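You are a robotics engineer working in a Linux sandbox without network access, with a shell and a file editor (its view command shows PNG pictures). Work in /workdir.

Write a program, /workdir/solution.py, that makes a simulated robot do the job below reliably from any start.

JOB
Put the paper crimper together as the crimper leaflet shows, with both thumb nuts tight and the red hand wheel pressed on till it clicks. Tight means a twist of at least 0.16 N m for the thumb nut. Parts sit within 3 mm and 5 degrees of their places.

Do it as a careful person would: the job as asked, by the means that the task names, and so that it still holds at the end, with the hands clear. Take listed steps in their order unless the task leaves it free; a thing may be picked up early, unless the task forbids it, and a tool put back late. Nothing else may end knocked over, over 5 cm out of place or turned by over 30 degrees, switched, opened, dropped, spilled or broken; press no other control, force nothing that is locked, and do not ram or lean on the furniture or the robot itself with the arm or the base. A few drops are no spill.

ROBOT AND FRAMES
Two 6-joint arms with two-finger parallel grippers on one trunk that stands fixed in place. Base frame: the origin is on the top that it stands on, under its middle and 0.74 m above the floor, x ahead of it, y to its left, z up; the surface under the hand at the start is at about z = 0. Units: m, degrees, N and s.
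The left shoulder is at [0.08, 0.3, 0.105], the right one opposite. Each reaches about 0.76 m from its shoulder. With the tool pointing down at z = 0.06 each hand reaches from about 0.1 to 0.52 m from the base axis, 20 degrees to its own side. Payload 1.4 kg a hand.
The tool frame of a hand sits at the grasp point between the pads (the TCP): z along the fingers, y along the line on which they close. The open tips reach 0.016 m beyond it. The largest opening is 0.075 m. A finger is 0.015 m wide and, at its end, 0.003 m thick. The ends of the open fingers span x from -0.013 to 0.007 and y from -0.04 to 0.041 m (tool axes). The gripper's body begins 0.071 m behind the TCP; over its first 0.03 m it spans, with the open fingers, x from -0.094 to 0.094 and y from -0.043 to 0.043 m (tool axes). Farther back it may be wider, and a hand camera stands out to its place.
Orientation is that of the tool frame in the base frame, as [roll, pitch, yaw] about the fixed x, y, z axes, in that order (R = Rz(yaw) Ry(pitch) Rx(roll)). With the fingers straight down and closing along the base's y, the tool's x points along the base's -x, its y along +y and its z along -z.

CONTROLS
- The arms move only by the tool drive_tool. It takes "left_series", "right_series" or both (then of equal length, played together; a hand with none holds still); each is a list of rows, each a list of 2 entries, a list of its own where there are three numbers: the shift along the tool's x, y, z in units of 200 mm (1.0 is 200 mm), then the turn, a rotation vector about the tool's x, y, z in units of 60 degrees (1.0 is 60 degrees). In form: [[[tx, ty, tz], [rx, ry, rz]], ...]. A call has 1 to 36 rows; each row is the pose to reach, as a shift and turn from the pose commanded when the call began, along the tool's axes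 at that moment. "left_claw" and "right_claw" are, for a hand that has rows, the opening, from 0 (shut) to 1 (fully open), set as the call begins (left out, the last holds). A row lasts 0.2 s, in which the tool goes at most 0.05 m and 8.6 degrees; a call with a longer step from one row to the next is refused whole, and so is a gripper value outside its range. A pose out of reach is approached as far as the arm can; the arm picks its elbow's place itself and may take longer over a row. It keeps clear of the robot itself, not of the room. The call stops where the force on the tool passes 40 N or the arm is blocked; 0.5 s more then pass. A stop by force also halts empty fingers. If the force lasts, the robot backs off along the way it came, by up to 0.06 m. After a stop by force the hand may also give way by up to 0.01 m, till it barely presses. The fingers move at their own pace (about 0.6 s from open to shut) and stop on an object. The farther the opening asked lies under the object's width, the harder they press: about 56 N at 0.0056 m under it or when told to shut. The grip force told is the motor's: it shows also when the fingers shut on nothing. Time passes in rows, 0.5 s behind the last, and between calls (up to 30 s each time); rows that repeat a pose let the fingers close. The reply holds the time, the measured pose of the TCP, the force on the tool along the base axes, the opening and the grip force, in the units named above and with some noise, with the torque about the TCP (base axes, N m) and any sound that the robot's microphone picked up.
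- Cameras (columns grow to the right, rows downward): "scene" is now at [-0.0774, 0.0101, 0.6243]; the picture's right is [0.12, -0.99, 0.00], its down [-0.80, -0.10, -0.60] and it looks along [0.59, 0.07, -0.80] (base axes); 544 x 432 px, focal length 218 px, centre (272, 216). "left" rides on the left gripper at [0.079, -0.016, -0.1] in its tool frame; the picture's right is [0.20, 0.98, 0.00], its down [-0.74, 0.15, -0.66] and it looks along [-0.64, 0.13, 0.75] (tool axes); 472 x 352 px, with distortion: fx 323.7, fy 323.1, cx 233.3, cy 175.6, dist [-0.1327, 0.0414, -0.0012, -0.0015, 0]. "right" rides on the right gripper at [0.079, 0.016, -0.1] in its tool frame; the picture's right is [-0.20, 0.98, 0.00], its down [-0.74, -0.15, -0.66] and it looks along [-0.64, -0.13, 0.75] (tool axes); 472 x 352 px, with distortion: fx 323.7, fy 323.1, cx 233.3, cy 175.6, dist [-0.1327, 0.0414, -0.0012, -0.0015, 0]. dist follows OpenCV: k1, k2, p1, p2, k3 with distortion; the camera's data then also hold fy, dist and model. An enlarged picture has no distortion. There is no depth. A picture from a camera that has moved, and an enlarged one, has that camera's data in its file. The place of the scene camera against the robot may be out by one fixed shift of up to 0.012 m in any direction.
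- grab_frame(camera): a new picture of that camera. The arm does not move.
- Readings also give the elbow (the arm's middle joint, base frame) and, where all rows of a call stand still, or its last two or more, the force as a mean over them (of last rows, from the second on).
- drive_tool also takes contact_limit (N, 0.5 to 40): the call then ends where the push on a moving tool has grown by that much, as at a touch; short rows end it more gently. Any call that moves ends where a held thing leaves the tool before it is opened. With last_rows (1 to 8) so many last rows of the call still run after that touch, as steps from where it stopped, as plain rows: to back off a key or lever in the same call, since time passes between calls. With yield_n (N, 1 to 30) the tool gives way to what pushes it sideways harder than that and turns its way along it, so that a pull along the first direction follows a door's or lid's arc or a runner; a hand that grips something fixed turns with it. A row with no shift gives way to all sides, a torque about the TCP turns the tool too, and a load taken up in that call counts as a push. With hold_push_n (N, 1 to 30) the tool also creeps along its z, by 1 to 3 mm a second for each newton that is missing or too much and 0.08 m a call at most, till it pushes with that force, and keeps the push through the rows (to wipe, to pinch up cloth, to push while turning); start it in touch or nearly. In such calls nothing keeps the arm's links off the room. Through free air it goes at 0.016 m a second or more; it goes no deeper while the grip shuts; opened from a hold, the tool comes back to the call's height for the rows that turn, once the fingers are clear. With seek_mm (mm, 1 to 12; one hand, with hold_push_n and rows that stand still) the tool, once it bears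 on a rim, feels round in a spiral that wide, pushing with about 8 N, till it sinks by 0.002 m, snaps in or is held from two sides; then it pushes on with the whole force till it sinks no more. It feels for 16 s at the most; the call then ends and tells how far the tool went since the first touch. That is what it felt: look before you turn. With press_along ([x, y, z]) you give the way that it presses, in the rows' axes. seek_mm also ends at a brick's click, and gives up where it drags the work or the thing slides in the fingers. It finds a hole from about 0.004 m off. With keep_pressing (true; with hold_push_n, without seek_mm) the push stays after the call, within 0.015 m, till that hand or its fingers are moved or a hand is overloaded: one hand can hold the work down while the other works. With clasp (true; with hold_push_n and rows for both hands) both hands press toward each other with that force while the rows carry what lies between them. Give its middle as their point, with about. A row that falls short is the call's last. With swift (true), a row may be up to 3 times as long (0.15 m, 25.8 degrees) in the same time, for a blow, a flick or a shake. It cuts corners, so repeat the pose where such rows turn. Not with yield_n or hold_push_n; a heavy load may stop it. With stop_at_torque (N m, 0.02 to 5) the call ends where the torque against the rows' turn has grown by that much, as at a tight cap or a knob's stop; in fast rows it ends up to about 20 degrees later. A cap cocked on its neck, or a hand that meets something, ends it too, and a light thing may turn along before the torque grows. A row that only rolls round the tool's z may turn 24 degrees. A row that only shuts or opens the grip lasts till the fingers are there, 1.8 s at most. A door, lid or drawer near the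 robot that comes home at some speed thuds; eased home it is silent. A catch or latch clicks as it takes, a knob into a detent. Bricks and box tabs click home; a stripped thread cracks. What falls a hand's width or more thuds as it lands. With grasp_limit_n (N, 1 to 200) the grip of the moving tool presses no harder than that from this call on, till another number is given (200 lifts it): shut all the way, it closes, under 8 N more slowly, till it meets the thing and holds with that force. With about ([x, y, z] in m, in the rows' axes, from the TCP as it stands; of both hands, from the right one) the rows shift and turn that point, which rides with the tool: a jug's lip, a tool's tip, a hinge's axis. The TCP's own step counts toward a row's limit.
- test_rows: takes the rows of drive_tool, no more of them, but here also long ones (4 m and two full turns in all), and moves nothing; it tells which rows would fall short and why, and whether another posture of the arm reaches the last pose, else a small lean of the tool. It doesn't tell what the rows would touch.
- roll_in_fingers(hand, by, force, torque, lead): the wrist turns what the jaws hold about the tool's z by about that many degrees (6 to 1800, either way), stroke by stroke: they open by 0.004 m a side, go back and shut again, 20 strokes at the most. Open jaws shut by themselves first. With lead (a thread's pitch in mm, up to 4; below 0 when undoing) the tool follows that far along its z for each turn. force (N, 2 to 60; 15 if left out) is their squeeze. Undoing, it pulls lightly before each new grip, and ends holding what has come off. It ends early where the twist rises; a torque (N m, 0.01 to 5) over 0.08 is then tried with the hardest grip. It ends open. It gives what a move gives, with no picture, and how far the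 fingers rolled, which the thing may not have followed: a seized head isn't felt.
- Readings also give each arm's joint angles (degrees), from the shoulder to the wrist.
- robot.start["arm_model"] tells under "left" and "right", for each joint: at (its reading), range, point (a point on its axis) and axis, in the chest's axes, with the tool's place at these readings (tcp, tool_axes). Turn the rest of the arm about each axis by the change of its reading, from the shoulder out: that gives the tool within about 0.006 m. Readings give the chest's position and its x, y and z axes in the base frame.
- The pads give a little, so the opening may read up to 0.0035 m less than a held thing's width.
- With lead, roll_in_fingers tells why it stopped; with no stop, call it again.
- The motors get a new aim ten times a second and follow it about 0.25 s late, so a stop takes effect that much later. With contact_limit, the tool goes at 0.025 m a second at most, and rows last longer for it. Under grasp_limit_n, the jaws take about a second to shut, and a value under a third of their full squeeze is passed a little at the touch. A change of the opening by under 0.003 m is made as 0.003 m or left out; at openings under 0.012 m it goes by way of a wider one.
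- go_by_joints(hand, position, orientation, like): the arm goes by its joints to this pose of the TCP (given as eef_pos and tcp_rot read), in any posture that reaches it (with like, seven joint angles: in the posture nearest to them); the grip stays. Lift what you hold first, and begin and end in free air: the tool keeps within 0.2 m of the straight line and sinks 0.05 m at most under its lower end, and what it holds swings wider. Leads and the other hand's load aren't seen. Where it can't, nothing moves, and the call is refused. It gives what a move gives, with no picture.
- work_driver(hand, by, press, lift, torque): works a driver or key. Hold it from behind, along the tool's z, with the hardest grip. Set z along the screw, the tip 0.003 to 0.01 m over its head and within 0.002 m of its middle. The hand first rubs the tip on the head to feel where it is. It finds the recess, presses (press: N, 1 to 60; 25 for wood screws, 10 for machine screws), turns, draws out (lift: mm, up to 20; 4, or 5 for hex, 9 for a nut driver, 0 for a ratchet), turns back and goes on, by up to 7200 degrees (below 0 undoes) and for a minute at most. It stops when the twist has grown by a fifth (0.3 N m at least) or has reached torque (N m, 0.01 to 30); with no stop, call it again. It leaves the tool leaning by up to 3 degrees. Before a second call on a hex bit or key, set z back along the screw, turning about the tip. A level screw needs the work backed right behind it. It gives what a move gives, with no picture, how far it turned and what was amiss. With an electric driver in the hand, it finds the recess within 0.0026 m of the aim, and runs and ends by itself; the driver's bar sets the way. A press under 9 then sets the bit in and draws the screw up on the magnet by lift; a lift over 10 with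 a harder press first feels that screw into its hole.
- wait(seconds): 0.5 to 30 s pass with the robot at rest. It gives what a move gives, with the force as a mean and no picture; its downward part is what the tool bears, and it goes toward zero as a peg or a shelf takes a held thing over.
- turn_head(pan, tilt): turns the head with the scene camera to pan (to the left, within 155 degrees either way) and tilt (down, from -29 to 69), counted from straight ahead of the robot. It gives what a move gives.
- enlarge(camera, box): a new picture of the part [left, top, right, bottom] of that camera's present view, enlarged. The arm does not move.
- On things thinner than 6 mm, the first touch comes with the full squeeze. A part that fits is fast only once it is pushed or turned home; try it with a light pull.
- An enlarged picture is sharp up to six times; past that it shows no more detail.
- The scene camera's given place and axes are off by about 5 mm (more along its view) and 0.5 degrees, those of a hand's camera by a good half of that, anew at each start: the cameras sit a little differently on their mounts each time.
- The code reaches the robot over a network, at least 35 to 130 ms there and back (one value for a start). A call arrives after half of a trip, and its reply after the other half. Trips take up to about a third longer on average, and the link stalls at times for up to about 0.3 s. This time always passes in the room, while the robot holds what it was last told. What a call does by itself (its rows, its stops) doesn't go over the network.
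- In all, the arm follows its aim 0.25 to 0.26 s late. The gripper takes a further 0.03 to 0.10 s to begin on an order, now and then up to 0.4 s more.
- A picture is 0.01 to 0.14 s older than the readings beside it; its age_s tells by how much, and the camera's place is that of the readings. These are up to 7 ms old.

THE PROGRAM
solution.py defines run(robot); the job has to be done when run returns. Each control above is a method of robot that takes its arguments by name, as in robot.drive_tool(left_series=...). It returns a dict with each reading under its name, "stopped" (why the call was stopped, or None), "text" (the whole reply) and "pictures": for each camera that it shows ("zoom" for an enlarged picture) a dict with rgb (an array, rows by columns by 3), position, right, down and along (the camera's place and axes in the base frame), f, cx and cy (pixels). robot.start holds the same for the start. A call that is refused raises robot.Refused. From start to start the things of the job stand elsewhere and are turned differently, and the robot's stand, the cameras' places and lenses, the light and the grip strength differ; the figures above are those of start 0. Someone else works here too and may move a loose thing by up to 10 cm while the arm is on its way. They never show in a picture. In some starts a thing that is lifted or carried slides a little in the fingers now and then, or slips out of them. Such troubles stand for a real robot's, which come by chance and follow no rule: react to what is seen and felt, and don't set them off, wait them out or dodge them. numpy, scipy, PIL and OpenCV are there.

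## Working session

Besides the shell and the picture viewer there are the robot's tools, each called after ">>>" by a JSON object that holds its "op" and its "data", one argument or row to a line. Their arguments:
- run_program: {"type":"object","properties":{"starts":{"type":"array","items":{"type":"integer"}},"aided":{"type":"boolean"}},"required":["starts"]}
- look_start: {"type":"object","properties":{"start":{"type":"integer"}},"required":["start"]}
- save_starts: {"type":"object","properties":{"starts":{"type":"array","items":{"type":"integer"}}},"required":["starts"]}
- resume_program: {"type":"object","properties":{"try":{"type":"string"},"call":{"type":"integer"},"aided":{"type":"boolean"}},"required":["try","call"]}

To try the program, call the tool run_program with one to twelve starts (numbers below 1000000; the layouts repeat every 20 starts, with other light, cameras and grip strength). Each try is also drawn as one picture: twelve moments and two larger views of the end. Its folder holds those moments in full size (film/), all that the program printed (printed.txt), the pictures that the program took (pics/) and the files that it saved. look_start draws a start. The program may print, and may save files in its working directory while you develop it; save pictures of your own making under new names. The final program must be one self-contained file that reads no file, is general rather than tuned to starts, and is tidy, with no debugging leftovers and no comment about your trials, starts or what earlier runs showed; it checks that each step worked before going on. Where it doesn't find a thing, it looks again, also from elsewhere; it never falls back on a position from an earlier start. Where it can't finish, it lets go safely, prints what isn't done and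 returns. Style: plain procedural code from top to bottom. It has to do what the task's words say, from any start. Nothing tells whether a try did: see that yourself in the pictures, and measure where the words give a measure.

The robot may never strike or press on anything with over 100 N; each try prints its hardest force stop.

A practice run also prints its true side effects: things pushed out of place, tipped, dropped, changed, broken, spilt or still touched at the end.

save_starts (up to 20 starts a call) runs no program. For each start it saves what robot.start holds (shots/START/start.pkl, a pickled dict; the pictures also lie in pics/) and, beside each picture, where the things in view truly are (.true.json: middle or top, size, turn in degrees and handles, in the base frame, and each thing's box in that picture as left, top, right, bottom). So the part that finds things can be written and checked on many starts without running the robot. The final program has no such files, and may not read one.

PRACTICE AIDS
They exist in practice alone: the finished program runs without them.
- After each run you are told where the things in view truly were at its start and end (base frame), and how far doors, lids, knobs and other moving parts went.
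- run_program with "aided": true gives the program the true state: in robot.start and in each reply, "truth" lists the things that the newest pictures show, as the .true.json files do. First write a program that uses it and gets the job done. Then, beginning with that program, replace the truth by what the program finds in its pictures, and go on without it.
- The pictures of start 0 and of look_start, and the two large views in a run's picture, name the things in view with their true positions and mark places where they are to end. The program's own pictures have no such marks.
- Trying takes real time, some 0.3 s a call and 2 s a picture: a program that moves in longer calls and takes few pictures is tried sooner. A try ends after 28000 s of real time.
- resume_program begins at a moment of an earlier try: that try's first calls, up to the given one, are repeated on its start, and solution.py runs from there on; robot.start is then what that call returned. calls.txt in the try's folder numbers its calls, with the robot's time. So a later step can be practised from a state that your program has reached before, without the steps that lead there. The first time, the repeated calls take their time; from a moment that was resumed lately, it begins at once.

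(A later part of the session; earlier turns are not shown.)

```bash
cd /workdir && cat src/70*.py src/75*.py src/80*.py exp/dbg.py
```

```text
# ---------------------------------------------------------------- taking a part

def calibrate(cell, arm):
    """Learns the arm's errors by looks at the stand from well clear of it."""
    found = 0
    for x, y, z, heading in ((-30, 190, 150, 80), (-110, 100, 140, 35), (20, 180, 110, 100), (-70, 170, 170, 60)):
        goal = pose(np.array([x, y * arm.side, z]) * MM, hand_axes(-heading * arm.side, 22))
        if found < 3 and travel(cell, arm, cell.stand.pose @ goal):
            found += locate_hand(cell, arm)
    return found > 0


def squared(T):
    """A part's pose in the tool once the pads have centred it and turned it flat against them."""
    axis = T[:3, np.abs(T[1, :3]).argmax()]
    return pose(T[:3, 3] * [1, 0, 1], spin(np.cross(axis * np.sign(axis[1]), Y)) @ T[:3, :3])


def play_of(arm, part, size):
    """How far a part may be from its supposed pose; between the pads it can hardly shift across or turn against them."""
    if arm.held is not part:
        return looseness(part, 1.5 * size, 2 * size)
    across = part.frame.pose[1, :3] ** 2
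    return looseness(part, size * (1.5 - 1.1 * across), size * (0.5 + 2.5 * across))


def look(cell, arm, part, points):
    """Fits the hand and the part to pictures from the hand's and the scene camera; tells whether they bear it out."""
    views, others = [photo(cell, arm), photo(cell, arm, points), photo(cell, None, points)], surroundings(cell)
    held = arm.held is part
    nodes, before = (arm.tool, part.frame, cell.stand), (true_pose(arm, arm.q), part.frame.pose, cell.stand.pose)
    for size in (1, 2.5):
        arm.tool.pose, part.frame.pose, cell.stand.pose = before[0], squared(before[1]) if held else before[1], before[2]
        hand, own = (arm.tool, size * spread(2.5, 0.7)), (part.frame, play_of(arm, part, size))
        if size > 1:
            fit(views[:1], cell.fixture + [part.thing] * (not held), others, [hand], rough=True)
            fit(views[::2], [part.thing], others, [own], rough=True)
        free, things = [hand, own, (cell.stand, sliding(0.3, 0.2))], cell.fixture + [part.thing]
        cover = fit(views, things, others, free, rounds=(14, 9, 5, 3), coarse=views[::2])
        (share, count), (fixed_share, fixed_count) = (support(views[:2], group, others) for group in ([part.thing], cell.fixture))
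        if share > 0.65 and count > 30 and (fixed_share > 0.5 or fixed_count < 80):
            learn_pose(arm, cover)
            if not held:
                part.frame.pose = true_pose(arm, arm.q) @ inverse(arm.tool.pose) @ part.frame.pose
            arm.tool.pose = true_pose(arm, arm.q)
            return True
    for node, T in zip(nodes, before):
        node.pose = T
    return False


def look_at(cell, arm, part):
    return look(cell, arm, part, around(world(part.frame)[:3, 3], part.radius + 0.012))


def sight(cell, arm, part):
    """Looks at a lying part from close by; where it isn't as supposed, searches the hand's view for it."""
    if not look_at(cell, arm, part):
        locate_hand(cell, arm)
        part.known = search(cell, part, photo(cell, arm), arm) and look_at(cell, arm, part)
    if part.known and part.form is WHEEL:
        face_by_bore(photo(cell, arm), part, surroundings(cell))
    return part.known


def is_near(part, T, shift, tilt):
    """Whether the part lies within so many mm and degrees of the pose; a turn about its own axis doesn't count."""
    miss = own_gap(T, world(part.frame))
    return np.linalg.norm(miss[:3]) < shift * MM and np.linalg.norm(miss[3:] * (1 - part.round_about)) < tilt * DEG


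def holds(arm):
    return arm.held is not None and -5 * MM < arm.opening - arm.width < 3 * MM


def is_empty(arm):
    return arm.opening < 3 * MM


def close_on(cell, way):
    """Shuts the fingers; the part then rides on the tool."""
    arm, part = way.arm, way.part
    drive(cell, arm, [arm.command] * 3, grasp_limit_n=200, **claw(arm, 0))
    arm.held, arm.width, arm.touching = part, way.grip.width, True
    part.frame.pose, part.frame.parent = squared(inverse(arm.tool.pose) @ part.frame.pose @ way.take.twin), arm.tool


def release(arm):
    if arm.held:
        arm.held.frame.pose, arm.held.frame.parent, arm.held = world(arm.held.frame), None, None


def let_go(cell, arm, opening):
    release(arm)
    set_opening(cell, arm, opening)


def withdraw(cell, arm, by):
    slide(cell, arm, shifted(arm.tool.pose, by))
    arm.touching = False


def take(cell, way):
    """Comes down on the part, looking at each stage, and grips it; tells whether the hand holds it."""
    arm, part, hold = way.arm, way.part, way.take.twin @ way.grip.pose
    if not travel(cell, arm, shifted(way.start @ hold, HOVER * Z), **claw(arm, way.take.opening)):
        return False
    for rise in (0.35 * HOVER, 0, None):
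        if not (sight(cell, arm, part) and is_near(part, way.start, 9, 8)):
            return False
        if rise is not None and slide(cell, arm, shifted(part.frame.pose @ hold, rise * Z))["stopped"]:
            arm.snags.append(way.start @ hold)
            return False
    settle(cell, arm, np.eye(4), part.frame.pose @ hold, spread((1.5, 1.5, 1.2), 2.5), 3)
    close_on(cell, way)
    if not holds(arm):
        let_go(cell, arm, way.take.opening)
        arm.snags.append(way.start @ hold)
        arm.touching = part.known = False
    return holds(arm)


def lay_down(cell, arm, T, opening):
    """Sets the held part down softly at this pose; tells whether it got there in the hand."""
    part = arm.held
    if not travel(cell, arm, shifted(T, HOVER * Z) @ inverse(part.frame.pose)):
        return False
    for rise in (12 * MM, 4 * MM, -2.5 * MM):
        if is_empty(arm):
            return False
        look_at(cell, arm, part)
        arm.touching = rise < 0
        if slide(cell, arm, shifted(T, rise * Z) @ inverse(part.frame.pose), 0.004)["stopped"]:
            break
    let_go(cell, arm, opening)
    withdraw(cell, arm, HOVER * Z)
    sight(cell, arm, part)
    return True


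def free_hand(cell, way):
    """A part still in the hand goes back to where it lay on the table, or else to a free spot; a lost one is forgotten."""
    arm, part = way.arm, way.part
    if arm.held and not is_empty(arm):
        things, stages = obstacles(cell, part), stages_of(cell, part, part.rests)
        for route in [lift_route(way.start)] * int(way.start[2, 3] < 0.04) + [routes[0] for routes in stages]:
            put = cleared(arm, part, way.grip, route, things)
            if put and (lay_down(cell, arm, route.poses[0] @ put.twin, put.opening) or is_empty(arm)):
                break
    if arm.held:
        let_go(cell, arm, way.take.opening)
        arm.touching = part.known = False


# ---------------------------------------------------------------- fitting a part

def key_of(step):
    return pose(step.key @ step.twin[:3, :3])


def miss_of(cell, step, part, height=0.0):
    return own_gap(world(part.frame) @ key_of(step), seat_of(cell, step, height) @ key_of(step))


def height_of(cell, step, part):
    return (seat_of(cell, step) - world(part.frame))[:3, 3] @ cell.stand.pose[:3, :3] @ step.way


def is_in_line(cell, step, part, height=0.0):
    """Whether the part, as last seen, is well within 3 mm and 5 degrees of the pose at this height before its seat."""
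    return any(is_near(part, seat_of(cell, step, height) @ S, 2.6, 4) for S in part.twins)


def has_entered(cell, step, part):
    height = height_of(cell, step, part)
    return -4 * MM < height < step.entry - MM and is_in_line(cell, step, part, height)


def look_at_fit(cell, arm, step):
    mouth = (seat_of(cell, step, step.entry) @ key_of(step))[:3, 3]
    return look(cell, arm, arm.held, np.vstack([carry(world(arm.held.frame), arm.held.form.corners), around(mouth, 0.025)]))


def align(cell, arm, step, height):
    """Looks and nudges till the held part is in line with its seat, at this height before it."""
    part, arm.touching = arm.held, height < step.entry
    for _ in range(3 if arm.touching else 8):
        if not (holds(arm) and look_at_fit(cell, arm, step)):
            return False
        miss = miss_of(cell, step, part, height)
        if (np.abs(miss) < step.tolerance).all():
            break
        if np.linalg.norm(miss[:3]) > 6 * MM:
            if slide(cell, arm, seat_of(cell, step, height + 1.5 * MM) @ inverse(part.frame.pose))["stopped"]:
                return False
        settle(cell, arm, part.frame.pose @ key_of(step), seat_of(cell, step, height) @ key_of(step), 0.75 * step.tolerance,
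               2 if arm.touching else 6)
    return True


def push(cell, arm, step):
    """Leads the aligned part toward its seat in short moves, and stops where it makes no headway."""
    part, left, arm.touching = arm.held, np.inf, True
    first = np.r_[(GAP + 3 * MM) * step.way @ step.twin[:3, :3], 0, 0, 0]
    nudge(cell, arm, part.frame.pose @ key_of(step), first, step.tolerance * np.r_[1, 1, 1, 3, 3, 3])
    while holds(arm):
        before, left = left, height_of(cell, step, part)
        if before - left < 2 * MM or left < step.stop - 0.5 * MM:
            break
        slide(cell, arm, seat_of(cell, step, max(left - 0.01, step.stop - 2.5 * MM)) @ inverse(part.frame.pose), 0.004)


def back_off(cell, arm, step, by):
    slide(cell, arm, shifted(arm.tool.pose, -by * cell.stand.pose[:3, :3] @ step.way))


def insert(cell, arm, step):
    """Slides the held part in as far as its stop; where it catches, backs off a little, aligns it anew and pushes again."""
    part, height = arm.held, step.entry + GAP
    ready = has_entered(cell, step, part) or (travel(cell, arm, seat_of(cell, step, height + 0.012) @ inverse(part.frame.pose))
                                              and align(cell, arm, step, height))
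    for _ in range(6):
        if ready:
            push(cell, arm, step)
        if not (ready and holds(arm)):
            return False
        look_at_fit(cell, arm, step)
        if height_of(cell, step, part) < step.stop + min(2 * MM, 0.6 * (step.entry - step.stop)):
            return True
        height = min(height_of(cell, step, part), step.entry) + GAP
        back_off(cell, arm, step, GAP)
        ready = align(cell, arm, step, height)
    return False


# ---------------------------------------------------------------- screwing a nut down

THREAD, NUT_WIDTH = 1.0 * MM, 26 * MM
FREE_LAG, TIGHT = 0.9, 3.5


def on_nut(cell, step, hold, height, by):
    """The tool's pose on the nut at this height before its seat, turned by so many degrees about the stud."""
    return seat_of(cell, step, height) @ pose(axes=turn(Z, by)) @ hold


def stroke_ends(cell, arm, step, hold, opening):
    """How far the hand can turn about the stud each way."""
    things, ends = obstacles(cell, step.part), []
    for way in (1, -1):
        free = 0
        for by in way * np.arange(5, 91, 5):
            T = on_nut(cell, step, hold, 0, by)
            slack = min(leeway(arm.chain, readings_for(arm, shifted(T, rise * Z))) for rise in (0, step.stop))
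            if slack < 6 or hand_clearance(arm, T, opening, things) < MM:
                break
            free = by
        ends.append(free)
    return ends


def turn_of(cell, arm, step, hold):
    return own_gap(seat_of(cell, step), arm.tool.pose @ inverse(hold))[5] / DEG


def twist(cell, arm, step, hold, height, to, pace, **options):
    """Turns the hand about the stud, pace degrees a row; returns by how many degrees it ends short of a clockwise turn."""
    start = turn_of(cell, arm, step, hold)
    turns = np.linspace(start, to, int(abs(to - start) / pace) + 2)[1:]
    path = [readings_for(arm, on_nut(cell, step, hold, height, by)) for by in turns]
    follow(cell, arm, [within_limits(arm, q) for q in path if q is not None], swift=pace > 8, **options)
    return turn_of(cell, arm, step, hold) - to


def stroke(cell, arm, step, hold, height, end, strain):
    """Grips the nut and turns it: in one go, or near the plate and under strain in short pieces. Returns the new strain.

    The strain sums up how much more the hand lags than it does in a free turn; each degree of lag stands for 0.15 N m.
    """
    free = height > 0.3 * MM and strain < 0.5
    grip = dict(pause=6, grasp_limit_n=35 if free else 200, **claw(arm, 0))
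    if free:
        sink = 2 * MM if height > step.stop - 0.5 * MM else 0.3 * MM
        return np.clip(twist(cell, arm, step, hold, height - sink, end, 12, stop_at_torque=0.3, **grip) - FREE_LAG, 0, 1)
    for to in np.arange(turn_of(cell, arm, step, hold) - 12, end, -12):
        lag, grip = twist(cell, arm, step, hold, height - 0.3 * MM, to, 6, **grip), {}
        if arm.opening < NUT_WIDTH - 6 * MM:
            break
        strain = max(strain + min(lag - FREE_LAG, 1.5), 0)
        if strain > TIGHT:
            break
    return strain


def screw(cell, way, step):
    """Turns the nut down its stud stroke by stroke till it is tight on the plate; tells whether it is."""
    arm, nut, hold, opening = way.arm, way.part, way.grip.pose, way.put.opening
    top, bottom = stroke_ends(cell, arm, step, hold, opening)
    height, unseen, strain = height_of(cell, step, nut), 0, 0
    for _ in range(int(4000 / max(top - bottom, 60))):
        start, arm.touching = turn_of(cell, arm, step, hold), True
        strain = stroke(cell, arm, step, hold, height, bottom + 6, strain)
        end, gripped = turn_of(cell, arm, step, hold), arm.opening > NUT_WIDTH - 6 * MM
        height, unseen = max(height - THREAD * (start - end) / 360, 0), unseen + start - end
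        release(arm)
        arm.touching = False
        twist(cell, arm, step, hold, height, end if strain > TIGHT else top, 18, pause=3, **claw(arm, opening))
        if strain > TIGHT or unseen > 500 or not gripped:
            nut.frame.pose = seat_of(cell, step, height)
            if look_at(cell, arm, nut):
                height, unseen = height_of(cell, step, nut), 0
            elif not gripped:
                return False
        if strain > TIGHT and height < 1.5 * MM:
            return True
        if strain > TIGHT or not gripped:
            strain = 1
    return False


# ---------------------------------------------------------------- pressing the wheel on

def brace(cell, arm):
    """Sets the fingertips against the outside of the left post; tells whether they got there."""
    goal = cell.stand.pose @ pose(np.array([0, 62, 58]) * MM, hand_axes(-90, 55)) @ pose(np.array([5.8, 0, -16]) * MM)
    if not travel(cell, arm, shifted(goal, 0.022 * cell.stand.pose[:3, 1]), **claw(arm, 24 * MM)):
        return False
    locate_hand(cell, arm)
    arm.touching = True
    return not slide(cell, arm, goal)["stopped"]


def press(cell, arm):
    """Presses the wheel on ever harder, with the other hand against the stand, till a click is heard."""
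    along, other = cell.stand.pose[:3, 1], other_arm(cell, arm)
    braced = brace(cell, other)
    for force in (14, 20, 26, 31, 35) if braced else (14, 18):
        if braced:
            lean(cell, other, -max(8, force - 13) * along)
        if lean(cell, arm, force * along)["stopped"] or cell.clicked:
            break
    for one, force in ((arm, 10), (other, 0), (arm, 0)):
        lean(cell, one, force * along)
    withdraw(cell, other, 0.025 * along)
    park(cell, other)
    return cell.clicked


# ---------------------------------------------------------------- the job

def get_ready(cell):
    """Finds the board, from other head angles if need be, and learns the arms' errors; tells whether that worked."""
    found = find_board(cell, cell.robot.start["pictures"]["scene"])
    for arm in cell.arms:
        mounted = learn_mount(cell, arm)
        park(cell, arm)
        if not mounted:
            learn_mount(cell, arm)
    for pan, tilt in ((0, 54), (-15, 50), (15, 50)):
        if not found:
            call(cell, "turn_head", pan=pan, tilt=tilt)
            picture = call(cell, "grab_frame", camera="scene")["pictures"]["scene"]
            cell.eye.pose, cell.stand.pose, cell.stand.parent = camera_pose(picture), np.eye(4), cell.board
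            found = find_board(cell, picture)
    if found:
        survey(cell, cell.parts)
        for arm in cell.arms:
            calibrate(cell, arm)
            park(cell, arm)
        hunt(cell, cell.parts)
    return found


def hunt(cell, parts, least=SURE):
    """Searches the board and the table round it with the hands' cameras till these parts are known."""
    for x, y, z, heading in ((110, 130, 120, 90), (-110, 150, 120, 90), (30, 300, 130, 90), (0, 200, 150, 0)):
        for arm in cell.arms:
            missing = [part for part in parts if not part.known]
            goal = pose(np.array([x, y * arm.side, z]) * MM, hand_axes(-heading * arm.side, 5))
            if missing and travel(cell, arm, cell.board.pose @ goal, **claw(arm, FULL_OPENING)):
                locate_hand(cell, arm)
                view = photo(cell, arm)
                for part in missing:
                    search(cell, part, view, arm, least)
            park(cell, arm)


def next_move(cell, step):
    """Looks for the step's part, ever more thoroughly, and plans the next move with it; None if there is none."""
    parts = [step.part] if step.part else [part for part in cell.parts if part.name == step.name and not part.placed]
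    for arm in cell.arms:
        park(cell, arm)
    for height in (0, step.stop, step.entry) if step.part else ():
        if not step.part.known:
            shows_at(cell, step.part, seat_of(cell, step, height))
    for look_for, least in ((survey, SURE), (hunt, SURE), (survey, LIKELY), (hunt, LIKELY)):
        look_for(cell, parts, least)
        way = choose(cell, step, [part for part in parts if part.known])
        if way:
            return way
        forget_snags(cell)
    return None


def check_seat(cell, arm, step):
    """Draws the open hand back and looks whether the part stays in its seat."""
    part = step.part
    part.frame.pose = seat_of(cell, step) if height_of(cell, step, part) < 4 * MM else part.frame.pose
    for by in (step.entry + 0.012 if step.name.endswith("roller") else 0.028, 0.015):
        back_off(cell, arm, step, by)
        arm.touching = False
        if look_at(cell, arm, part):
            return is_in_line(cell, step, part)
    park(cell, arm)
    return shows_at(cell, part, seat_of(cell, step))


def fit_part(cell, way, step):
    """Puts the held part in and fastens it; tells whether it ends in its seat."""
    arm, part = way.arm, way.part
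    step.part, step.twin = part, way.put.twin
    done = insert(cell, arm, step)
    if done and part.form is NUT:
        done = screw(cell, way, step)
    elif done and part.form is WHEEL:
        done = press(cell, arm)
    if arm.held and not done:
        if arm.touching and holds(arm):
            arm.snags.append(way.goal @ way.put.twin @ way.grip.pose)
            back_off(cell, arm, step, max(step.entry + 0.015 - height_of(cell, step, part), GAP))
        arm.touching = False
        return False
    let_go(cell, arm, way.put.opening)
    return check_seat(cell, arm, step) and done


def carry_out(cell, step):
    """Does one step of the leaflet, beginning anew where a part is missed, lost or won't go in."""
    cell.clicked = False
    forget_snags(cell)
    for _ in range(16):
        way = next_move(cell, step)
        if way is None:
            return False
        arm, part = way.arm, way.part
        if take(cell, way):
            if not has_entered(cell, step, part):
                withdraw(cell, arm, HOVER * Z)
            if holds(arm) and not way.direct:
                lay_down(cell, arm, way.goal @ way.put.twin, way.put.opening)
            elif holds(arm) and fit_part(cell, way, step):
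                part.frame.pose, part.frame.parent = inverse(cell.stand.pose) @ part.frame.pose, cell.stand
                part.placed = True
                return True
        free_hand(cell, way)
    return False


def run(robot):
    cell, steps = make_cell(robot), make_steps()
    try:
        if get_ready(cell):
            while steps and carry_out(cell, steps[0]):
                steps.pop(0)
    except robot.Refused as refusal:
        print("A move was refused:", refusal)
    for arm in cell.arms:
        if arm.held:
            let_go(cell, arm, arm.opening + 0.012)
        park(cell, arm)
    print("Not done: " + ", ".join(step.label for step in steps) + "." if steps else "The crimper is put together.")


import pickle, time
np.set_printoptions(precision=2,suppress=True,linewidth=170)
U=np.r_[[1000]*3,[57.3]*3]
def draw(view,things,others=(),s=1.25):
    im=cv2.resize(np.ascontiguousarray(view.rgb[:,:,::-1]).astype(np.uint8),None,fx=s,fy=s,interpolation=cv2.INTER_CUBIC)
    for th in things:
        l=outline(view,th,others)
        for (u,v),r in zip(l.uv*s,l.rim): im[int(v),int(u)]=(0,0,255) if r else (255,0,0);im[int(v),int(u)-1]=(0,255,255)
    return im
LIMIT=[1e9];PICS=[];NP=[0];LAST=[None]
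def log(*a):
    print(*a)
def fm(v,n=1): return '['+' '.join(f'%.{n}f'%x for x in v)+']'
_call=call;NC=[0]
def call(cell,control,**k):
    r=_call(cell,control,**k);NC[0]+=1;LAST[0]=r
    if NC[0]>LIMIT[0]: log('>>>','ABORT',False,'c%d'%NC[0],'real 0');raise SystemExit
    if control=='test_rows' and 'every row' not in r['text']: log('   t',NC[0],r['text'][:200])
    if control=='enlarge':
        p=dict(r['pictures']['zoom']);p['rgb']=cv2.imencode('.jpg',p['rgb'],[1,96,cv2.IMWRITE_JPEG_SAMPLING_FACTOR,cv2.IMWRITE_JPEG_SAMPLING_FACTOR_444])[1];PICS.append(p);del PICS[:-6]
    if r.get('stopped') or r.get('sound') or 'microphone' in r.get('text','') or 'heard' in r.get('text',''): log('   !',NC[0],control,r.get('stopped'),[l for l in r['text'].split('\n') if 'micro' in l or 'heard' in l or 'sound' in l])
    return r
_photo=photo;VIEWS=[]
def photo(*a):
    v=_photo(*a);VIEWS.append(v);del VIEWS[:-3];return v
import io
FORMS={id(v):k for k,v in list(globals().items()) if isinstance(v,Record)}
FORMS.update({id(f):'%s[%d]'%(n,i) for n in('FINGERS','KNUCKLES') for i,f in enumerate(globals()[n])});FORMS.update({id(f):'PALMS[%d]'%k for k,f in PALMS.items()})
def dumps(cell,x):
    class P(pickle.Pickler):
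        def persistent_id(s,o): return 'None' if o is cell.robot or (isinstance(o,Record) and hasattr(o,'chroma')) else FORMS.get(id(o))
    f=io.BytesIO();P(f).dump(x);return f.getvalue()
def loads(b):
    class P(pickle.Unpickler):
        def persistent_load(s,n): return eval(n)
    return P(io.BytesIO(b)).load()
_look=look
def look(cell,arm,part,points,*a):
    T0=true_pose(arm,arm.q);P0=part.frame.pose;t=time.time()
    st=dumps(cell,(cell,arm,part,points,a));del PICS[:]
    ok=_look(cell,arm,part,points,*a);NP[0]+=1;pickle.dump((st,PICS),open('L%03d.pkl'%NP[0],'wb'));o=surroundings(cell)
    sp=[support([v],[part.thing],o) for v in VIEWS];ss=support(VIEWS[:2],cell.fixture,o)
    W=inverse(cell.stand.pose)@world(part.frame)
    log(' L%d c%d'%(NP[0],NC[0]),part.name[:5],'ok' if ok else 'FAIL','sup',' '.join('%.2f/%d'%x for x in sp+[ss]),'dT',fm(gap(T0,arm.tool.pose)*U),'dP',fm(own_gap(P0,part.frame.pose)*U),'at',fm(gap(np.eye(4),W)*U))
    ims=[draw(v,cell.fixture+[part.thing],o,1.25) for v in VIEWS];h=min(i.shape[0] for i in ims)
    cv2.imwrite('L%03d.jpg'%NP[0],np.hstack([i[(i.shape[0]-h)//2:][:h] for i in ims]))
    return ok
_nudge=nudge
def nudge(cell,arm,key,miss,tol,**k):
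    q=arm.q;T=true_pose(arm,q)@key;r=_nudge(cell,arm,key,miss,tol,**k)
    log('   n',fm(miss*U),'got',fm(own_gap(T,true_pose(arm,arm.q)@key)*U),'dq',fm((arm.q-q)/DEG));return r
_slide=slide
def slide(cell,arm,T,*a,**k):
    T0=true_pose(arm,arm.q);r=_slide(cell,arm,T,*a,**k)
    log('   s',fm(gap(T0,T)[:3]*1e3),'short',fm(gap(arm.tool.pose,T)*U),'F',fm(r[arm.name+'_ft_force'],0),'w %.1f'%(arm.opening*1e3));return r
def keep(cell,name,*extra):
    open(name+'.pkl','wb').write(dumps(cell,(cell,NC[0],NP[0],extra)));log('== kept',name,'at call',NC[0])
def restore(robot,path):
    cell,NC[0],NP[0],extra=loads(open(path,'rb').read());cell.robot=robot
    for p,n in zip(cell.parts,make_parts()): p.grips,p.rests,p.twins,p.tilts=n.grips,n.rests,n.twins,n.tilts
    return cell,extra
import sys
def trace(name,show=lambda *a,**k:''):
    f=globals()[name]
    def g(*a,**k):
        t=time.process_time();r=f(*a,**k)
        log('>',name,'c%d'%NC[0],show(r,*a,**k),'cpu%.0f'%(time.process_time()-t));return r
    globals()[name]=g
hp=lambda T:'%.0f/%.0f'%(np.arctan2(-T[0,1],T[1,1])/DEG,np.arctan2(-T[2,0],-T[2,2])/DEG)
rel=lambda cell,T:fm(gap(np.eye(4),inverse(cell.stand.pose)@T)*U,0)
def wayfm(w,cell,step,*a):
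    if not w: return step.label+' NONE'
    return '%s %s %s c%.1f w%.0f %s>%s op %.0f %.0f from %s'%(step.label,'direct' if w.direct else 'stage'+rel(cell,w.goal),w.arm.name,w.cost,w.grip.width*1e3,hp(w.start@w.take.twin@w.grip.pose),hp(w.goal@w.put.twin@w.grip.pose),(w.take.opening-w.grip.width)*1e3,(w.put.opening-w.grip.width)*1e3,rel(cell,w.start))
if 'carry_out' in globals():
    for n in('find_board','learn_mount','locate_hand','calibrate','take','lay_down','free_hand','insert','screw','press','brace','check_seat','stroke','shows_at','stroke_ends','hunt'): trace(n,lambda r,*a,**k:r)
    trace('choose',wayfm)
    trace('search',lambda r,cell,part,*a:'%s %s %s'%(part.name,part.known,rel(cell,part.frame.pose)))
    trace('twist',lambda r,cell,arm,step,hold,h,to,*a,**k:'h%.1f to %.0f lag %.1f %s M%s F%s w%.1f'%(h*1e3,to,r,'STOP' if LAST[0]['stopped'] else '',fm(LAST[0][arm.name+'_wrist_torque'],2),fm(LAST[0][arm.name+'_ft_force'],0),arm.opening*1e3))
    _search=search
    def search(cell,part,view,arm=None,least=SURE):
        pickle.dump((dumps(cell,(cell,part,arm,least)),NC[0]),open('F%04d.pkl'%NC[0],'wb'));return _search(cell,part,view,arm,least)
    _best_pose=best_pose
    def best_pose(view,part,place,others):
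        r=_best_pose(view,part,place,others);log('   b c%d %.2f'%(NC[0],r),fm(gap(np.eye(4),part.frame.pose)*U,0));return r
    _travel=travel
    def travel(cell,arm,goal,**k):
        r=_travel(cell,arm,goal,**k)
        if not r: log('> travel FAILED',arm.name,rel(cell,goal))
        return r
    _carry_out=carry_out
    def carry_out(cell,step):
        keep(cell,'s%d'%[s.label for s in make_steps()].index(step.label));t=time.time();LIMIT[0]=NC[0]+420;r=_carry_out(cell,step)
        log('>>>',step.label,r,'c%d'%NC[0],'real %.0f'%(time.time()-t));return r
    _print=print;LOG=[None]
    def log(*a):
        if LOG[0] is None: LOG[0]=open('log.txt','w',buffering=1)
        _print(*a,file=LOG[0])
        if a[0]=='>>>' and not a[2]: _print(*a)
```

```bash
cd /workdir && ls runs | tail -12 && ls runs/034_start34 | grep -v '^[LF]' && grep -n -E '^(>>>|> screw|> stroke|> twist)' runs/034_start34/log.txt | awk 'BEGIN{} {print}' | grep -B9 -E 'screw' | cut -c1-150
```

```text
029_start0
030_start0
031_start1
031_start12
032_start1
032_start12
033_start0
034_start25
034_start26
034_start33
034_start34
035_start25
calls.txt
film
film.png
log.txt
pics
printed.txt
s0.pkl
s1.pkl
s2.pkl
s3.pkl
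s4.pkl
s5.pkl
s6.pkl
s7.pkl
solution.py
323:> twist c496 h0.2 to -84 lag 0.9  M[0.03 0.10 0.14] F[-2 2 1] w24.1 cpu0
324:> stroke c496 0.0086325260814476 cpu0
325:> twist c497 h0.1 to 90 lag 0.3  M[-0.02 -0.02 -0.03] F[0 -1 0] w42.3 cpu0
327:> twist c501 h-0.1 to 78 lag 1.6  M[-0.15 -0.21 0.20] F[-1 0 0] w24.1 cpu0
328:> twist c502 h-0.1 to 66 lag 2.0  M[-0.15 0.06 0.27] F[1 -1 -1] w24.1 cpu0
329:> twist c503 h-0.1 to 54 lag 2.9  M[-0.08 0.09 0.40] F[2 -0 -0] w24.1 cpu0
330:> twist c504 h-0.1 to 42 lag 3.9  M[0.18 0.02 0.56] F[-0 -1 -1] w24.1 cpu0
331:> stroke c504 4.805936066334669 cpu0
332:> twist c505 h0.1 to 46 lag 0.0  M[-0.08 -0.05 -0.02] F[-2 3 -3] w42.0 cpu0
334:> screw c508 True cpu2
--
418:> twist c607 h-0.2 to -79 lag 1.3  M[-0.16 0.14 0.11] F[-0 -2 1] w24.4 cpu0
419:> stroke c607 0.5256228994412424 cpu0
420:> twist c608 h0.0 to 65 lag 0.3  M[-0.04 -0.05 0.01] F[1 1 0] w42.3 cpu0
421:> twist c609 h-0.3 to 53 lag 1.8  M[0.05 -0.09 0.23] F[1 0 0] w24.4 cpu0
422:> twist c610 h-0.3 to 41 lag 2.1  M[-0.06 -0.12 0.27] F[1 1 0] w24.4 cpu0
423:> twist c611 h-0.3 to 29 lag 1.3  M[0.09 -0.18 0.15] F[1 1 1] w24.1 cpu0
424:> twist c612 h-0.3 to 17 lag 2.9  M[0.07 0.05 0.48] F[3 1 2] w23.8 cpu0
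425:> stroke c612 4.529097973619464 cpu0
426:> twist c613 h0.0 to 20 lag 0.4  M[0.03 -0.06 -0.02] F[-2 -1 -2] w42.0 cpu0
428:> screw c616 True cpu2
```

```bash
cd /workdir && grep -n -E '^(>>>|> screw|> stroke|> twist)' runs/034_start26/log.txt | grep -B7 -E 'screw' | cut -c1-150; cat exp/e35.py; cat runs/035*/printed.txt | cut -c1-600 | head -30; cat tools/dev.py tools/s.sh
```

```text
828:> twist c1030 h-8.1 to -8 lag 0.9  M[-0.13 0.01 0.12] F[2 2 4] w24.3 cpu0
829:> twist c1031 h-8.1 to -20 lag 1.3  M[-0.13 -0.11 0.19] F[-2 -3 0] w24.3 cpu0
830:> twist c1032 h-8.1 to -32 lag 1.8  M[0.05 0.22 0.30] F[1 -0 2] w24.3 cpu0
831:> twist c1033 h-8.1 to -44 lag 3.0  M[-0.05 0.17 0.43] F[-0 -3 0] w24.3 cpu0
832:> twist c1034 h-8.1 to -56 lag 3.5  M[-0.12 0.10 0.51] F[1 -1 1] w24.3 cpu0
833:> stroke c1034 4.305456268293995 cpu0
834:> twist c1035 h0.0 to -53 lag -0.1  M[0.00 0.05 -0.08] F[0 0 0] w42.2 cpu0
836:> screw c1038 True cpu3
--
1001:> twist c1235 h-0.3 to -62 lag 3.7  M[-0.03 0.23 0.61] F[0 -2 0] w23.9 cpu0
1002:> twist c1236 h-0.3 to -74 lag 2.3  M[0.06 0.08 0.38] F[0 -2 0] w24.3 cpu0
1003:> stroke c1236 2.9566187584000305 cpu0
1004:> twist c1237 h0.0 to 70 lag -0.1  M[0.02 -0.03 -0.07] F[-2 -1 -1] w41.4 cpu0
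1005:> twist c1238 h-0.3 to 58 lag 3.6  M[0.07 0.36 0.63] F[3 1 2] w23.9 cpu0
1006:> stroke c1238 4.4566187584000305 cpu0
1007:> twist c1239 h0.0 to 61 lag 0.1  M[0.07 -0.04 0.00] F[-3 -2 -3] w42.2 cpu0
1009:> screw c1242 True cpu3

def run(robot):
    cell,_=restore(robot,'/workdir/runs/034_start25/s3.pkl')
    global call
    c0=call
    def call(cell,control,**k):
        r=c0(cell,control,**k)
        if control=='drive_tool' and NC[0]>230: print(NC[0],r['text'][:900].replace('\n',' | '),[k for k in r if not k.startswith(('left','right'))])
        if NC[0]>=241: raise SystemExit
        return r
    carry_out(cell,make_steps()[3])
231 time_s: 283.2 | left_eef_pos: [0.2815, 0.4048, 0.1544] | left_tcp_rot: [178.8, 16.3, -156.2] | left_ft_force: [-0.3, -0.7, -0.6] | left_wrist_torque: [0.02, -0.05, -0.01] | left_grip_width: 0.0427 | left_grip_force: 0.2 | left_joint angles: [-24.5, -11.0, 0.0, 107.1, 67.5, 91.0, -0.7] | left_elbow: [0.033, 0.2871, 0.3638] | right_eef_pos: [0.2268, -0.237, 0.0608] | right_tcp_rot: [-179.7, 12.3, -159.3] | right_ft_force: [-2.0, 0.0, -0.4] | right_wrist_torque: [-0.06, 0.02, -0.07] | right_grip_width: 0.0299 | right_grip_force: 0.0 | right_joint angles: [21.0, -21.8, 0.0, 135.9, 53.6, 90.4, 
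235 time_s: 284.7 | left_eef_pos: [0.2815, 0.4048, 0.1544] | left_tcp_rot: [178.8, 16.3, -156.2] | left_ft_force: [-0.9, -0.2, -0.6] | left_wrist_torque: [0.02, -0.04, 0.0] | left_grip_width: 0.0427 | left_grip_force: 0.0 | left_joint angles: [-24.5, -11.0, 0.0, 107.1, 67.5, 91.0, -0.7] | left_elbow: [0.033, 0.2871, 0.3638] | right_eef_pos: [0.2264, -0.2371, 0.0544] | right_tcp_rot: [-179.8, 11.7, -159.4] | right_ft_force: [-1.0, 0.9, 2.8] | right_wrist_torque: [-0.07, 0.09, -0.07] | right_grip_width: 0.0299 | right_grip_force: 0.0 | right_joint angles: [20.9, -21.0, 0.0, 136.8, 52.5, 90.3, 0.
239 time_s: 286.1 | left_eef_pos: [0.2815, 0.4047, 0.1544] | left_tcp_rot: [178.8, 16.3, -156.2] | left_ft_force: [-1.4, 0.2, 0.4] | left_wrist_torque: [0.03, 0.01, -0.02] | left_grip_width: 0.0427 | left_grip_force: 0.0 | left_joint angles: [-24.5, -11.0, 0.0, 107.1, 67.5, 91.0, -0.7] | left_elbow: [0.033, 0.2871, 0.3638] | right_eef_pos: [0.227, -0.237, 0.0545] | right_tcp_rot: [-179.8, 11.9, -159.4] | right_ft_force: [-0.4, 0.9, 2.6] | right_wrist_torque: [-0.04, 0.07, -0.09] | right_grip_width: 0.0299 | right_grip_force: 0.0 | right_joint angles: [20.9, -21.0, 0.0, 136.8, 52.3, 90.3, 0.2] 
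240 time_s: 286.9 | left_eef_pos: [0.2815, 0.4047, 0.1544] | left_tcp_rot: [178.8, 16.3, -156.2] | left_ft_force: [-1.5, 0.2, -0.4] | left_wrist_torque: [0.01, -0.05, 0.02] | left_grip_width: 0.0427 | left_grip_force: 0.1 | left_joint angles: [-24.5, -11.0, 0.0, 107.1, 67.5, 91.0, -0.7] | left_elbow: [0.033, 0.2871, 0.3638] | right_eef_pos: [0.2269, -0.237, 0.0545] | right_tcp_rot: [-179.8, 11.9, -159.4] | right_ft_force: [0.0, 1.1, 1.8] | right_wrist_torque: [-0.11, 0.09, -0.12] | right_grip_width: 0.0299 | right_grip_force: 0.1 | right_joint angles: [20.9, -21.0, 0.0, 136.8, 52.3, 90.3, 0.2]
241 time_s: 287.7 | left_eef_pos: [0.2815, 0.4047, 0.1544] | left_tcp_rot: [178.8, 16.3, -156.2] | left_ft_force: [-1.2, -0.8, -0.9] | left_wrist_torque: [0.04, -0.02, -0.05] | left_grip_width: 0.0427 | left_grip_force: 0.1 | left_joint angles: [-24.5, -10.9, 0.0, 107.1, 67.5, 91.0, -0.7] | left_elbow: [0.033, 0.2871, 0.3638] | right_eef_pos: [0.2269, -0.237, 0.0544] | right_tcp_rot: [-179.8, 11.9, -159.4] | right_ft_force: [0.1, 2.1, 2.9] | right_wrist_torque: [-0.09, 0.08, -0.09] | right_grip_width: 0.0299 | right_grip_force: 0.1 | right_joint angles: [20.8, -21.0, 0.0, 136.9, 52.3, 90.2, 0.
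import sys,pickle,glob,time
for _f in sorted(glob.glob('/workdir/src/[1-8]*.py')): exec(compile(open(_f).read(),_f,'exec'))
np.set_printoptions(precision=2,suppress=True,linewidth=170)
U=np.r_[[1000]*3,[57.3]*3]
def toolpose(rd,h): return pose(rd[h+'_eef_pos'],Rotation.from_euler('xyz',rd[h+'_tcp_rot'],degrees=True).as_matrix())
def draw(view,things,others=(),s=1.25):
    im=cv2.resize(np.ascontiguousarray(view.rgb[:,:,::-1]).astype(np.uint8),None,fx=s,fy=s,interpolation=cv2.INTER_CUBIC)
    for th in things:
        l=outline(view,th,others)
        for (u,v),r in zip(l.uv*s,l.rim): im[int(v),int(u)]=(0,0,255) if r else (255,0,0);im[int(v),int(u)-1]=(0,255,255)
    return im
def tile(ims,cols,out='/workdir/view/a.png'):
    h=max(i.shape[0] for i in ims);w=max(i.shape[1] for i in ims);r=(len(ims)+cols-1)//cols
    M=np.zeros((h*r,w*cols,3),np.uint8)
    for k,i in enumerate(ims): M[k//cols*h:k//cols*h+i.shape[0],k%cols*w:k%cols*w+i.shape[1]]=i
    cv2.imwrite(out,M)
import json
class Mosaic:
    """fake robot: enlarge from a 6x mosaic"""
    def __init__(s,n):
        s.cell,M,s.full=pickle.load(open(f'/workdir/runs/010_start{n}/mosaic.pkl','rb'))
        f=s.full;s.big=cv2.resize(f['rgb'],None,fx=6,fy=6,interpolation=cv2.INTER_CUBIC);s.n=0
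        for b,p in M:
            k=6*f['f']/p['f'];A=np.array([[k,0,6*f['cx']-k*p['cx']+.5*k-.5],[0,k,6*f['cy']-k*p['cy']+.5*k-.5]])
            w=cv2.warpAffine(p['rgb'],A,s.big.shape[1::-1],flags=cv2.INTER_CUBIC);m=cv2.erode(cv2.warpAffine(np.ones(p['rgb'].shape[:2],np.uint8),A,s.big.shape[1::-1]),np.ones((7,7)))>0
            s.big[m]=w[m]
        c=s.cell;c.robot=s;c.clicked=False;c.parts=make_parts();c.board=frame(c.stand.pose);c.fixture=[(form,c.stand) for form in (STAND,MAT,STUDS,RAILS,PEGS)]
        for a in c.arms: a.touching=False;a.snags=[]
        pass;c.room=[(form,c.stand) for form in (RISERS,BOARD,TABLE,LEAFLET)]+c.room[-1:]
        s.truth=json.load(open(glob.glob(f'/workdir/shots/{n}/pics/*scene.true.json')[0]))['things']
    def enlarge(s,camera,box):
        s.n+=1;p=dict(s.full);k=544/(box[2]-box[0]);c=s.big[6*box[1]:6*box[3],6*box[0]:6*box[2]]
        p['rgb']=cv2.resize(c,None,fx=k/6,fy=k/6,interpolation=cv2.INTER_AREA if k<6 else cv2.INTER_CUBIC);p['f']*=k;p['cx']=(p['cx']-box[0])*k;p['cy']=(p['cy']-box[1])*k
        return {'pictures':{'zoom':p}}
import io
def loads(b):
    class P(pickle.Unpickler):
        def persistent_load(s,n): return eval(n)
    x=P(io.BytesIO(b)).load();x[0].clicked=False
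    for a in x[0].arms: a.snags=[];a.astray=False
    return x
def fm(v,n=1): return '['+' '.join(f'%.{n}f'%x for x in v)+']'
VIEWS=[];_photo=photo
def photo(*a):
    v=_photo(*a);VIEWS.append(v);del VIEWS[:-3];return v
class Replay:
    def __init__(s,pics): s.pics=list(pics)
    def enlarge(s,**k):
        p=dict(s.pics.pop(0));p['rgb']=cv2.imdecode(p['rgb'],1);return {'pictures':{'zoom':p}}
def relook(d,k):
    st,pics=pickle.load(open(f'/workdir/runs/{d}/L{k:03d}.pkl','rb'));cell,arm,part,points,a=loads(st);cell.robot=Replay(pics)
    T0=true_pose(arm,arm.q);P0=part.frame.pose;ok=look(cell,arm,part,points,*a);o=surroundings(cell)
    sp=[support([v],[part.thing],o) for v in VIEWS]+[support(VIEWS[:2],cell.fixture,o)];W=inverse(cell.stand.pose)@world(part.frame)
    print(d[-7:],k,part.name[:5],'ok' if ok else 'FAIL',' '.join('%.2f/%d'%x for x in sp),'dT',fm(gap(T0,arm.tool.pose)*U),'dP',fm(own_gap(P0,part.frame.pose)*U),'at',fm(gap(np.eye(4),W)*U))
    return cell,arm,part
#!/bin/bash
# summary of runs: tools/s.sh 026
for d in /workdir/runs/$1*; do echo "## $(basename $d): $(grep '^>>>' $d/log.txt | awk '{printf "%s ", ($(NF-3)=="True"?"":"FAIL") $(NF-2)}')"; grep -E 'False|FAIL|NONE|stage|^   !|hunt' $d/log.txt | grep -vE 'torque grew|^> hunt c[0-9]+ None cpu0' | cut -c1-${2:-150} | head -${3:-12}; done
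```

```bash
cd /workdir && head -30 runs/035_start25/calls.txt | cut -c1-200; grep -n -i "reach" runs/035_start25/calls.txt | grep -v "every row" | cut -c1-400 | head; grep -n -i "reach" runs/034_start26/calls.txt | grep -v "every row" | cut -c1-400 | head -20; grep -h '^   t' runs/03*/log.txt | cut -c1-260 | head -20
```

```text
1 0.2 s enlarge
2 0.3 s enlarge
3 1.2 s enlarge
4 1.3 s enlarge
5 1.8 s test_rows
6 4.8 s drive_tool
7 4.8 s enlarge
8 4.9 s enlarge
9 5.4 s test_rows
10 8.4 s drive_tool
11 8.4 s enlarge
12 8.6 s enlarge
13 13.5 s enlarge
14 17.0 s enlarge
15 20.1 s enlarge
16 20.9 s enlarge
17 22.4 s enlarge
18 23.8 s enlarge
19 25.2 s enlarge
20 26.4 s enlarge
21 26.8 s test_rows
22 32.7 s drive_tool
23 32.7 s enlarge
24 33.2 s test_rows
25 37.0 s drive_tool
26 37.1 s enlarge
27 37.5 s test_rows
28 42.1 s drive_tool
29 42.2 s enlarge
30 42.6 s test_rows
   t 154 right hand would fall short: row 18, 19, 20, 21, 22, 23 (row 18: joint 6 at its end (1 is at the shoulder); short by 0.008 m and 127.0 degrees; another posture of the arm reaches the last pose)
   t 155 right hand would fall short: row 18, 19, 20, 21, 22, 23, 24, 25 (row 18: joint 6 at its end (1 is at the shoulder); short by 0.008 m and 127.0 degrees; another posture of the arm reaches the last pose
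   t 156 right hand would fall short: row 18, 19, 20, 21, 22, 23, 24, 25, 26, 27 (row 18: joint 6 at its end (1 is at the shoulder); short by 0.008 m and 126.0 degrees; another posture of the arm reaches the l
   t 157 right hand would fall short: row 18, 19, 20, 21, 22, 23, 24, 25, 26, 27, 28, 29 (row 18: joint 6 at its end (1 is at the shoulder); short by 0.008 m and 126.0 degrees; another posture of the arm reach
   t 158 right hand would fall short: row 20, 21, 22, 23, 24, 25, 26, 27, 28, 29, 30, 31, 32, 33 (row 20: joint 6 at its end (1 is at the shoulder); short by 0.008 m and 126.0 degrees; another posture of the a
   t 159 right hand would fall short: row 12, 13, 14, 15, 16, 17, 18, 19 (row 12: joint 4 at its end (1 is at the shoulder); short by 0.028 m and 268.0 degrees; another posture of the arm reaches the last pose
   t 160 right hand would fall short: row 12, 13, 14, 15, 16, 17, 18, 19, 20, 21 (row 12: joint 4 at its end (1 is at the shoulder); short by 0.041 m and 317.0 degrees; another posture of the arm reaches the l
   t 163 left hand would fall short: row 20, 21, 22, 23, 24, 25, 26, 27, 28, 29, 30 (row 20: joint 4 at its end (1 is at the shoulder); short by 0.03 m and 339.0 degrees; another posture of the arm reaches the
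   t 164 left hand would fall short: row 22 (row 22: joint 4 at its end (1 is at the shoulder); short by 0.03 m and 345.0 degrees; another posture of the arm reaches the last pose)
   t 165 left hand would fall short: row 14, 15, 16 (row 14: joint 4 at its end (1 is at the shoulder); short by 0.039 m and 347.0 degrees; another posture of the arm reaches the last pose)
   t 166 left hand would fall short: row 15, 16, 17, 18 (row 15: joint 4 at its end (1 is at the shoulder); short by 0.051 m and 347.0 degrees; another posture of the arm reaches the last pose)
   t 169 left hand would fall short: row 16, 17, 18, 19 (row 16: joint 6 at its end (1 is at the shoulder); short by 0.011 m and 138.0 degrees; another posture of the arm reaches the last pose)
   t 170 left hand would fall short: row 16, 17, 18, 19, 20, 21 (row 16: joint 6 at its end (1 is at the shoulder); short by 0.011 m and 137.0 degrees; another posture of the arm reaches the last pose)
   t 171 left hand would fall short: row 16, 17, 18, 19, 20, 21, 22, 23 (row 16: joint 6 at its end (1 is at the shoulder); short by 0.011 m and 137.0 degrees; another posture of the arm reaches the last pose)
   t 172 left hand would fall short: row 16, 17, 18, 19, 20, 21, 22, 23, 24, 25 (row 16: joint 6 at its end (1 is at the shoulder); short by 0.011 m and 137.0 degrees; another posture of the arm reaches the la
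   t 173 left hand would fall short: row 17, 18, 19, 20, 21, 22, 23, 24, 25, 26, 27, 28 (row 17: joint 6 at its end (1 is at the shoulder); short by 0.011 m and 137.0 degrees; another posture of the arm reache
   t 174 left hand would fall short: row 19, 20, 21, 22, 23, 24, 25, 26, 27, 28, 29, 30, 31, 32 (row 19: joint 4 at its end (1 is at the shoulder); short by 0.02 m and 286.0 degrees; another posture of the arm
   t 175 left hand would fall short: row 12, 13, 14, 15, 16, 17, 18, 19, 20 (row 12: joint 4 at its end (1 is at the shoulder); short by 0.05 m and 314.0 degrees; another posture of the arm reaches the last po
   t 178 left hand would fall short: row 20, 21, 22, 23, 24, 25, 26, 27, 28, 29, 30 (row 20: joint 4 at its end (1 is at the shoulder); short by 0.028 m and 325.0 degrees; another posture of the arm reaches th
   t 179 left hand would fall short: row 23, 24, 25, 26, 27, 28, 29, 30, 31, 32, 33, 34, 35 (row 23: joint 4 at its end (1 is at the shoulder); short by 0.027 m and 337.0 degrees; another posture of the arm re
```

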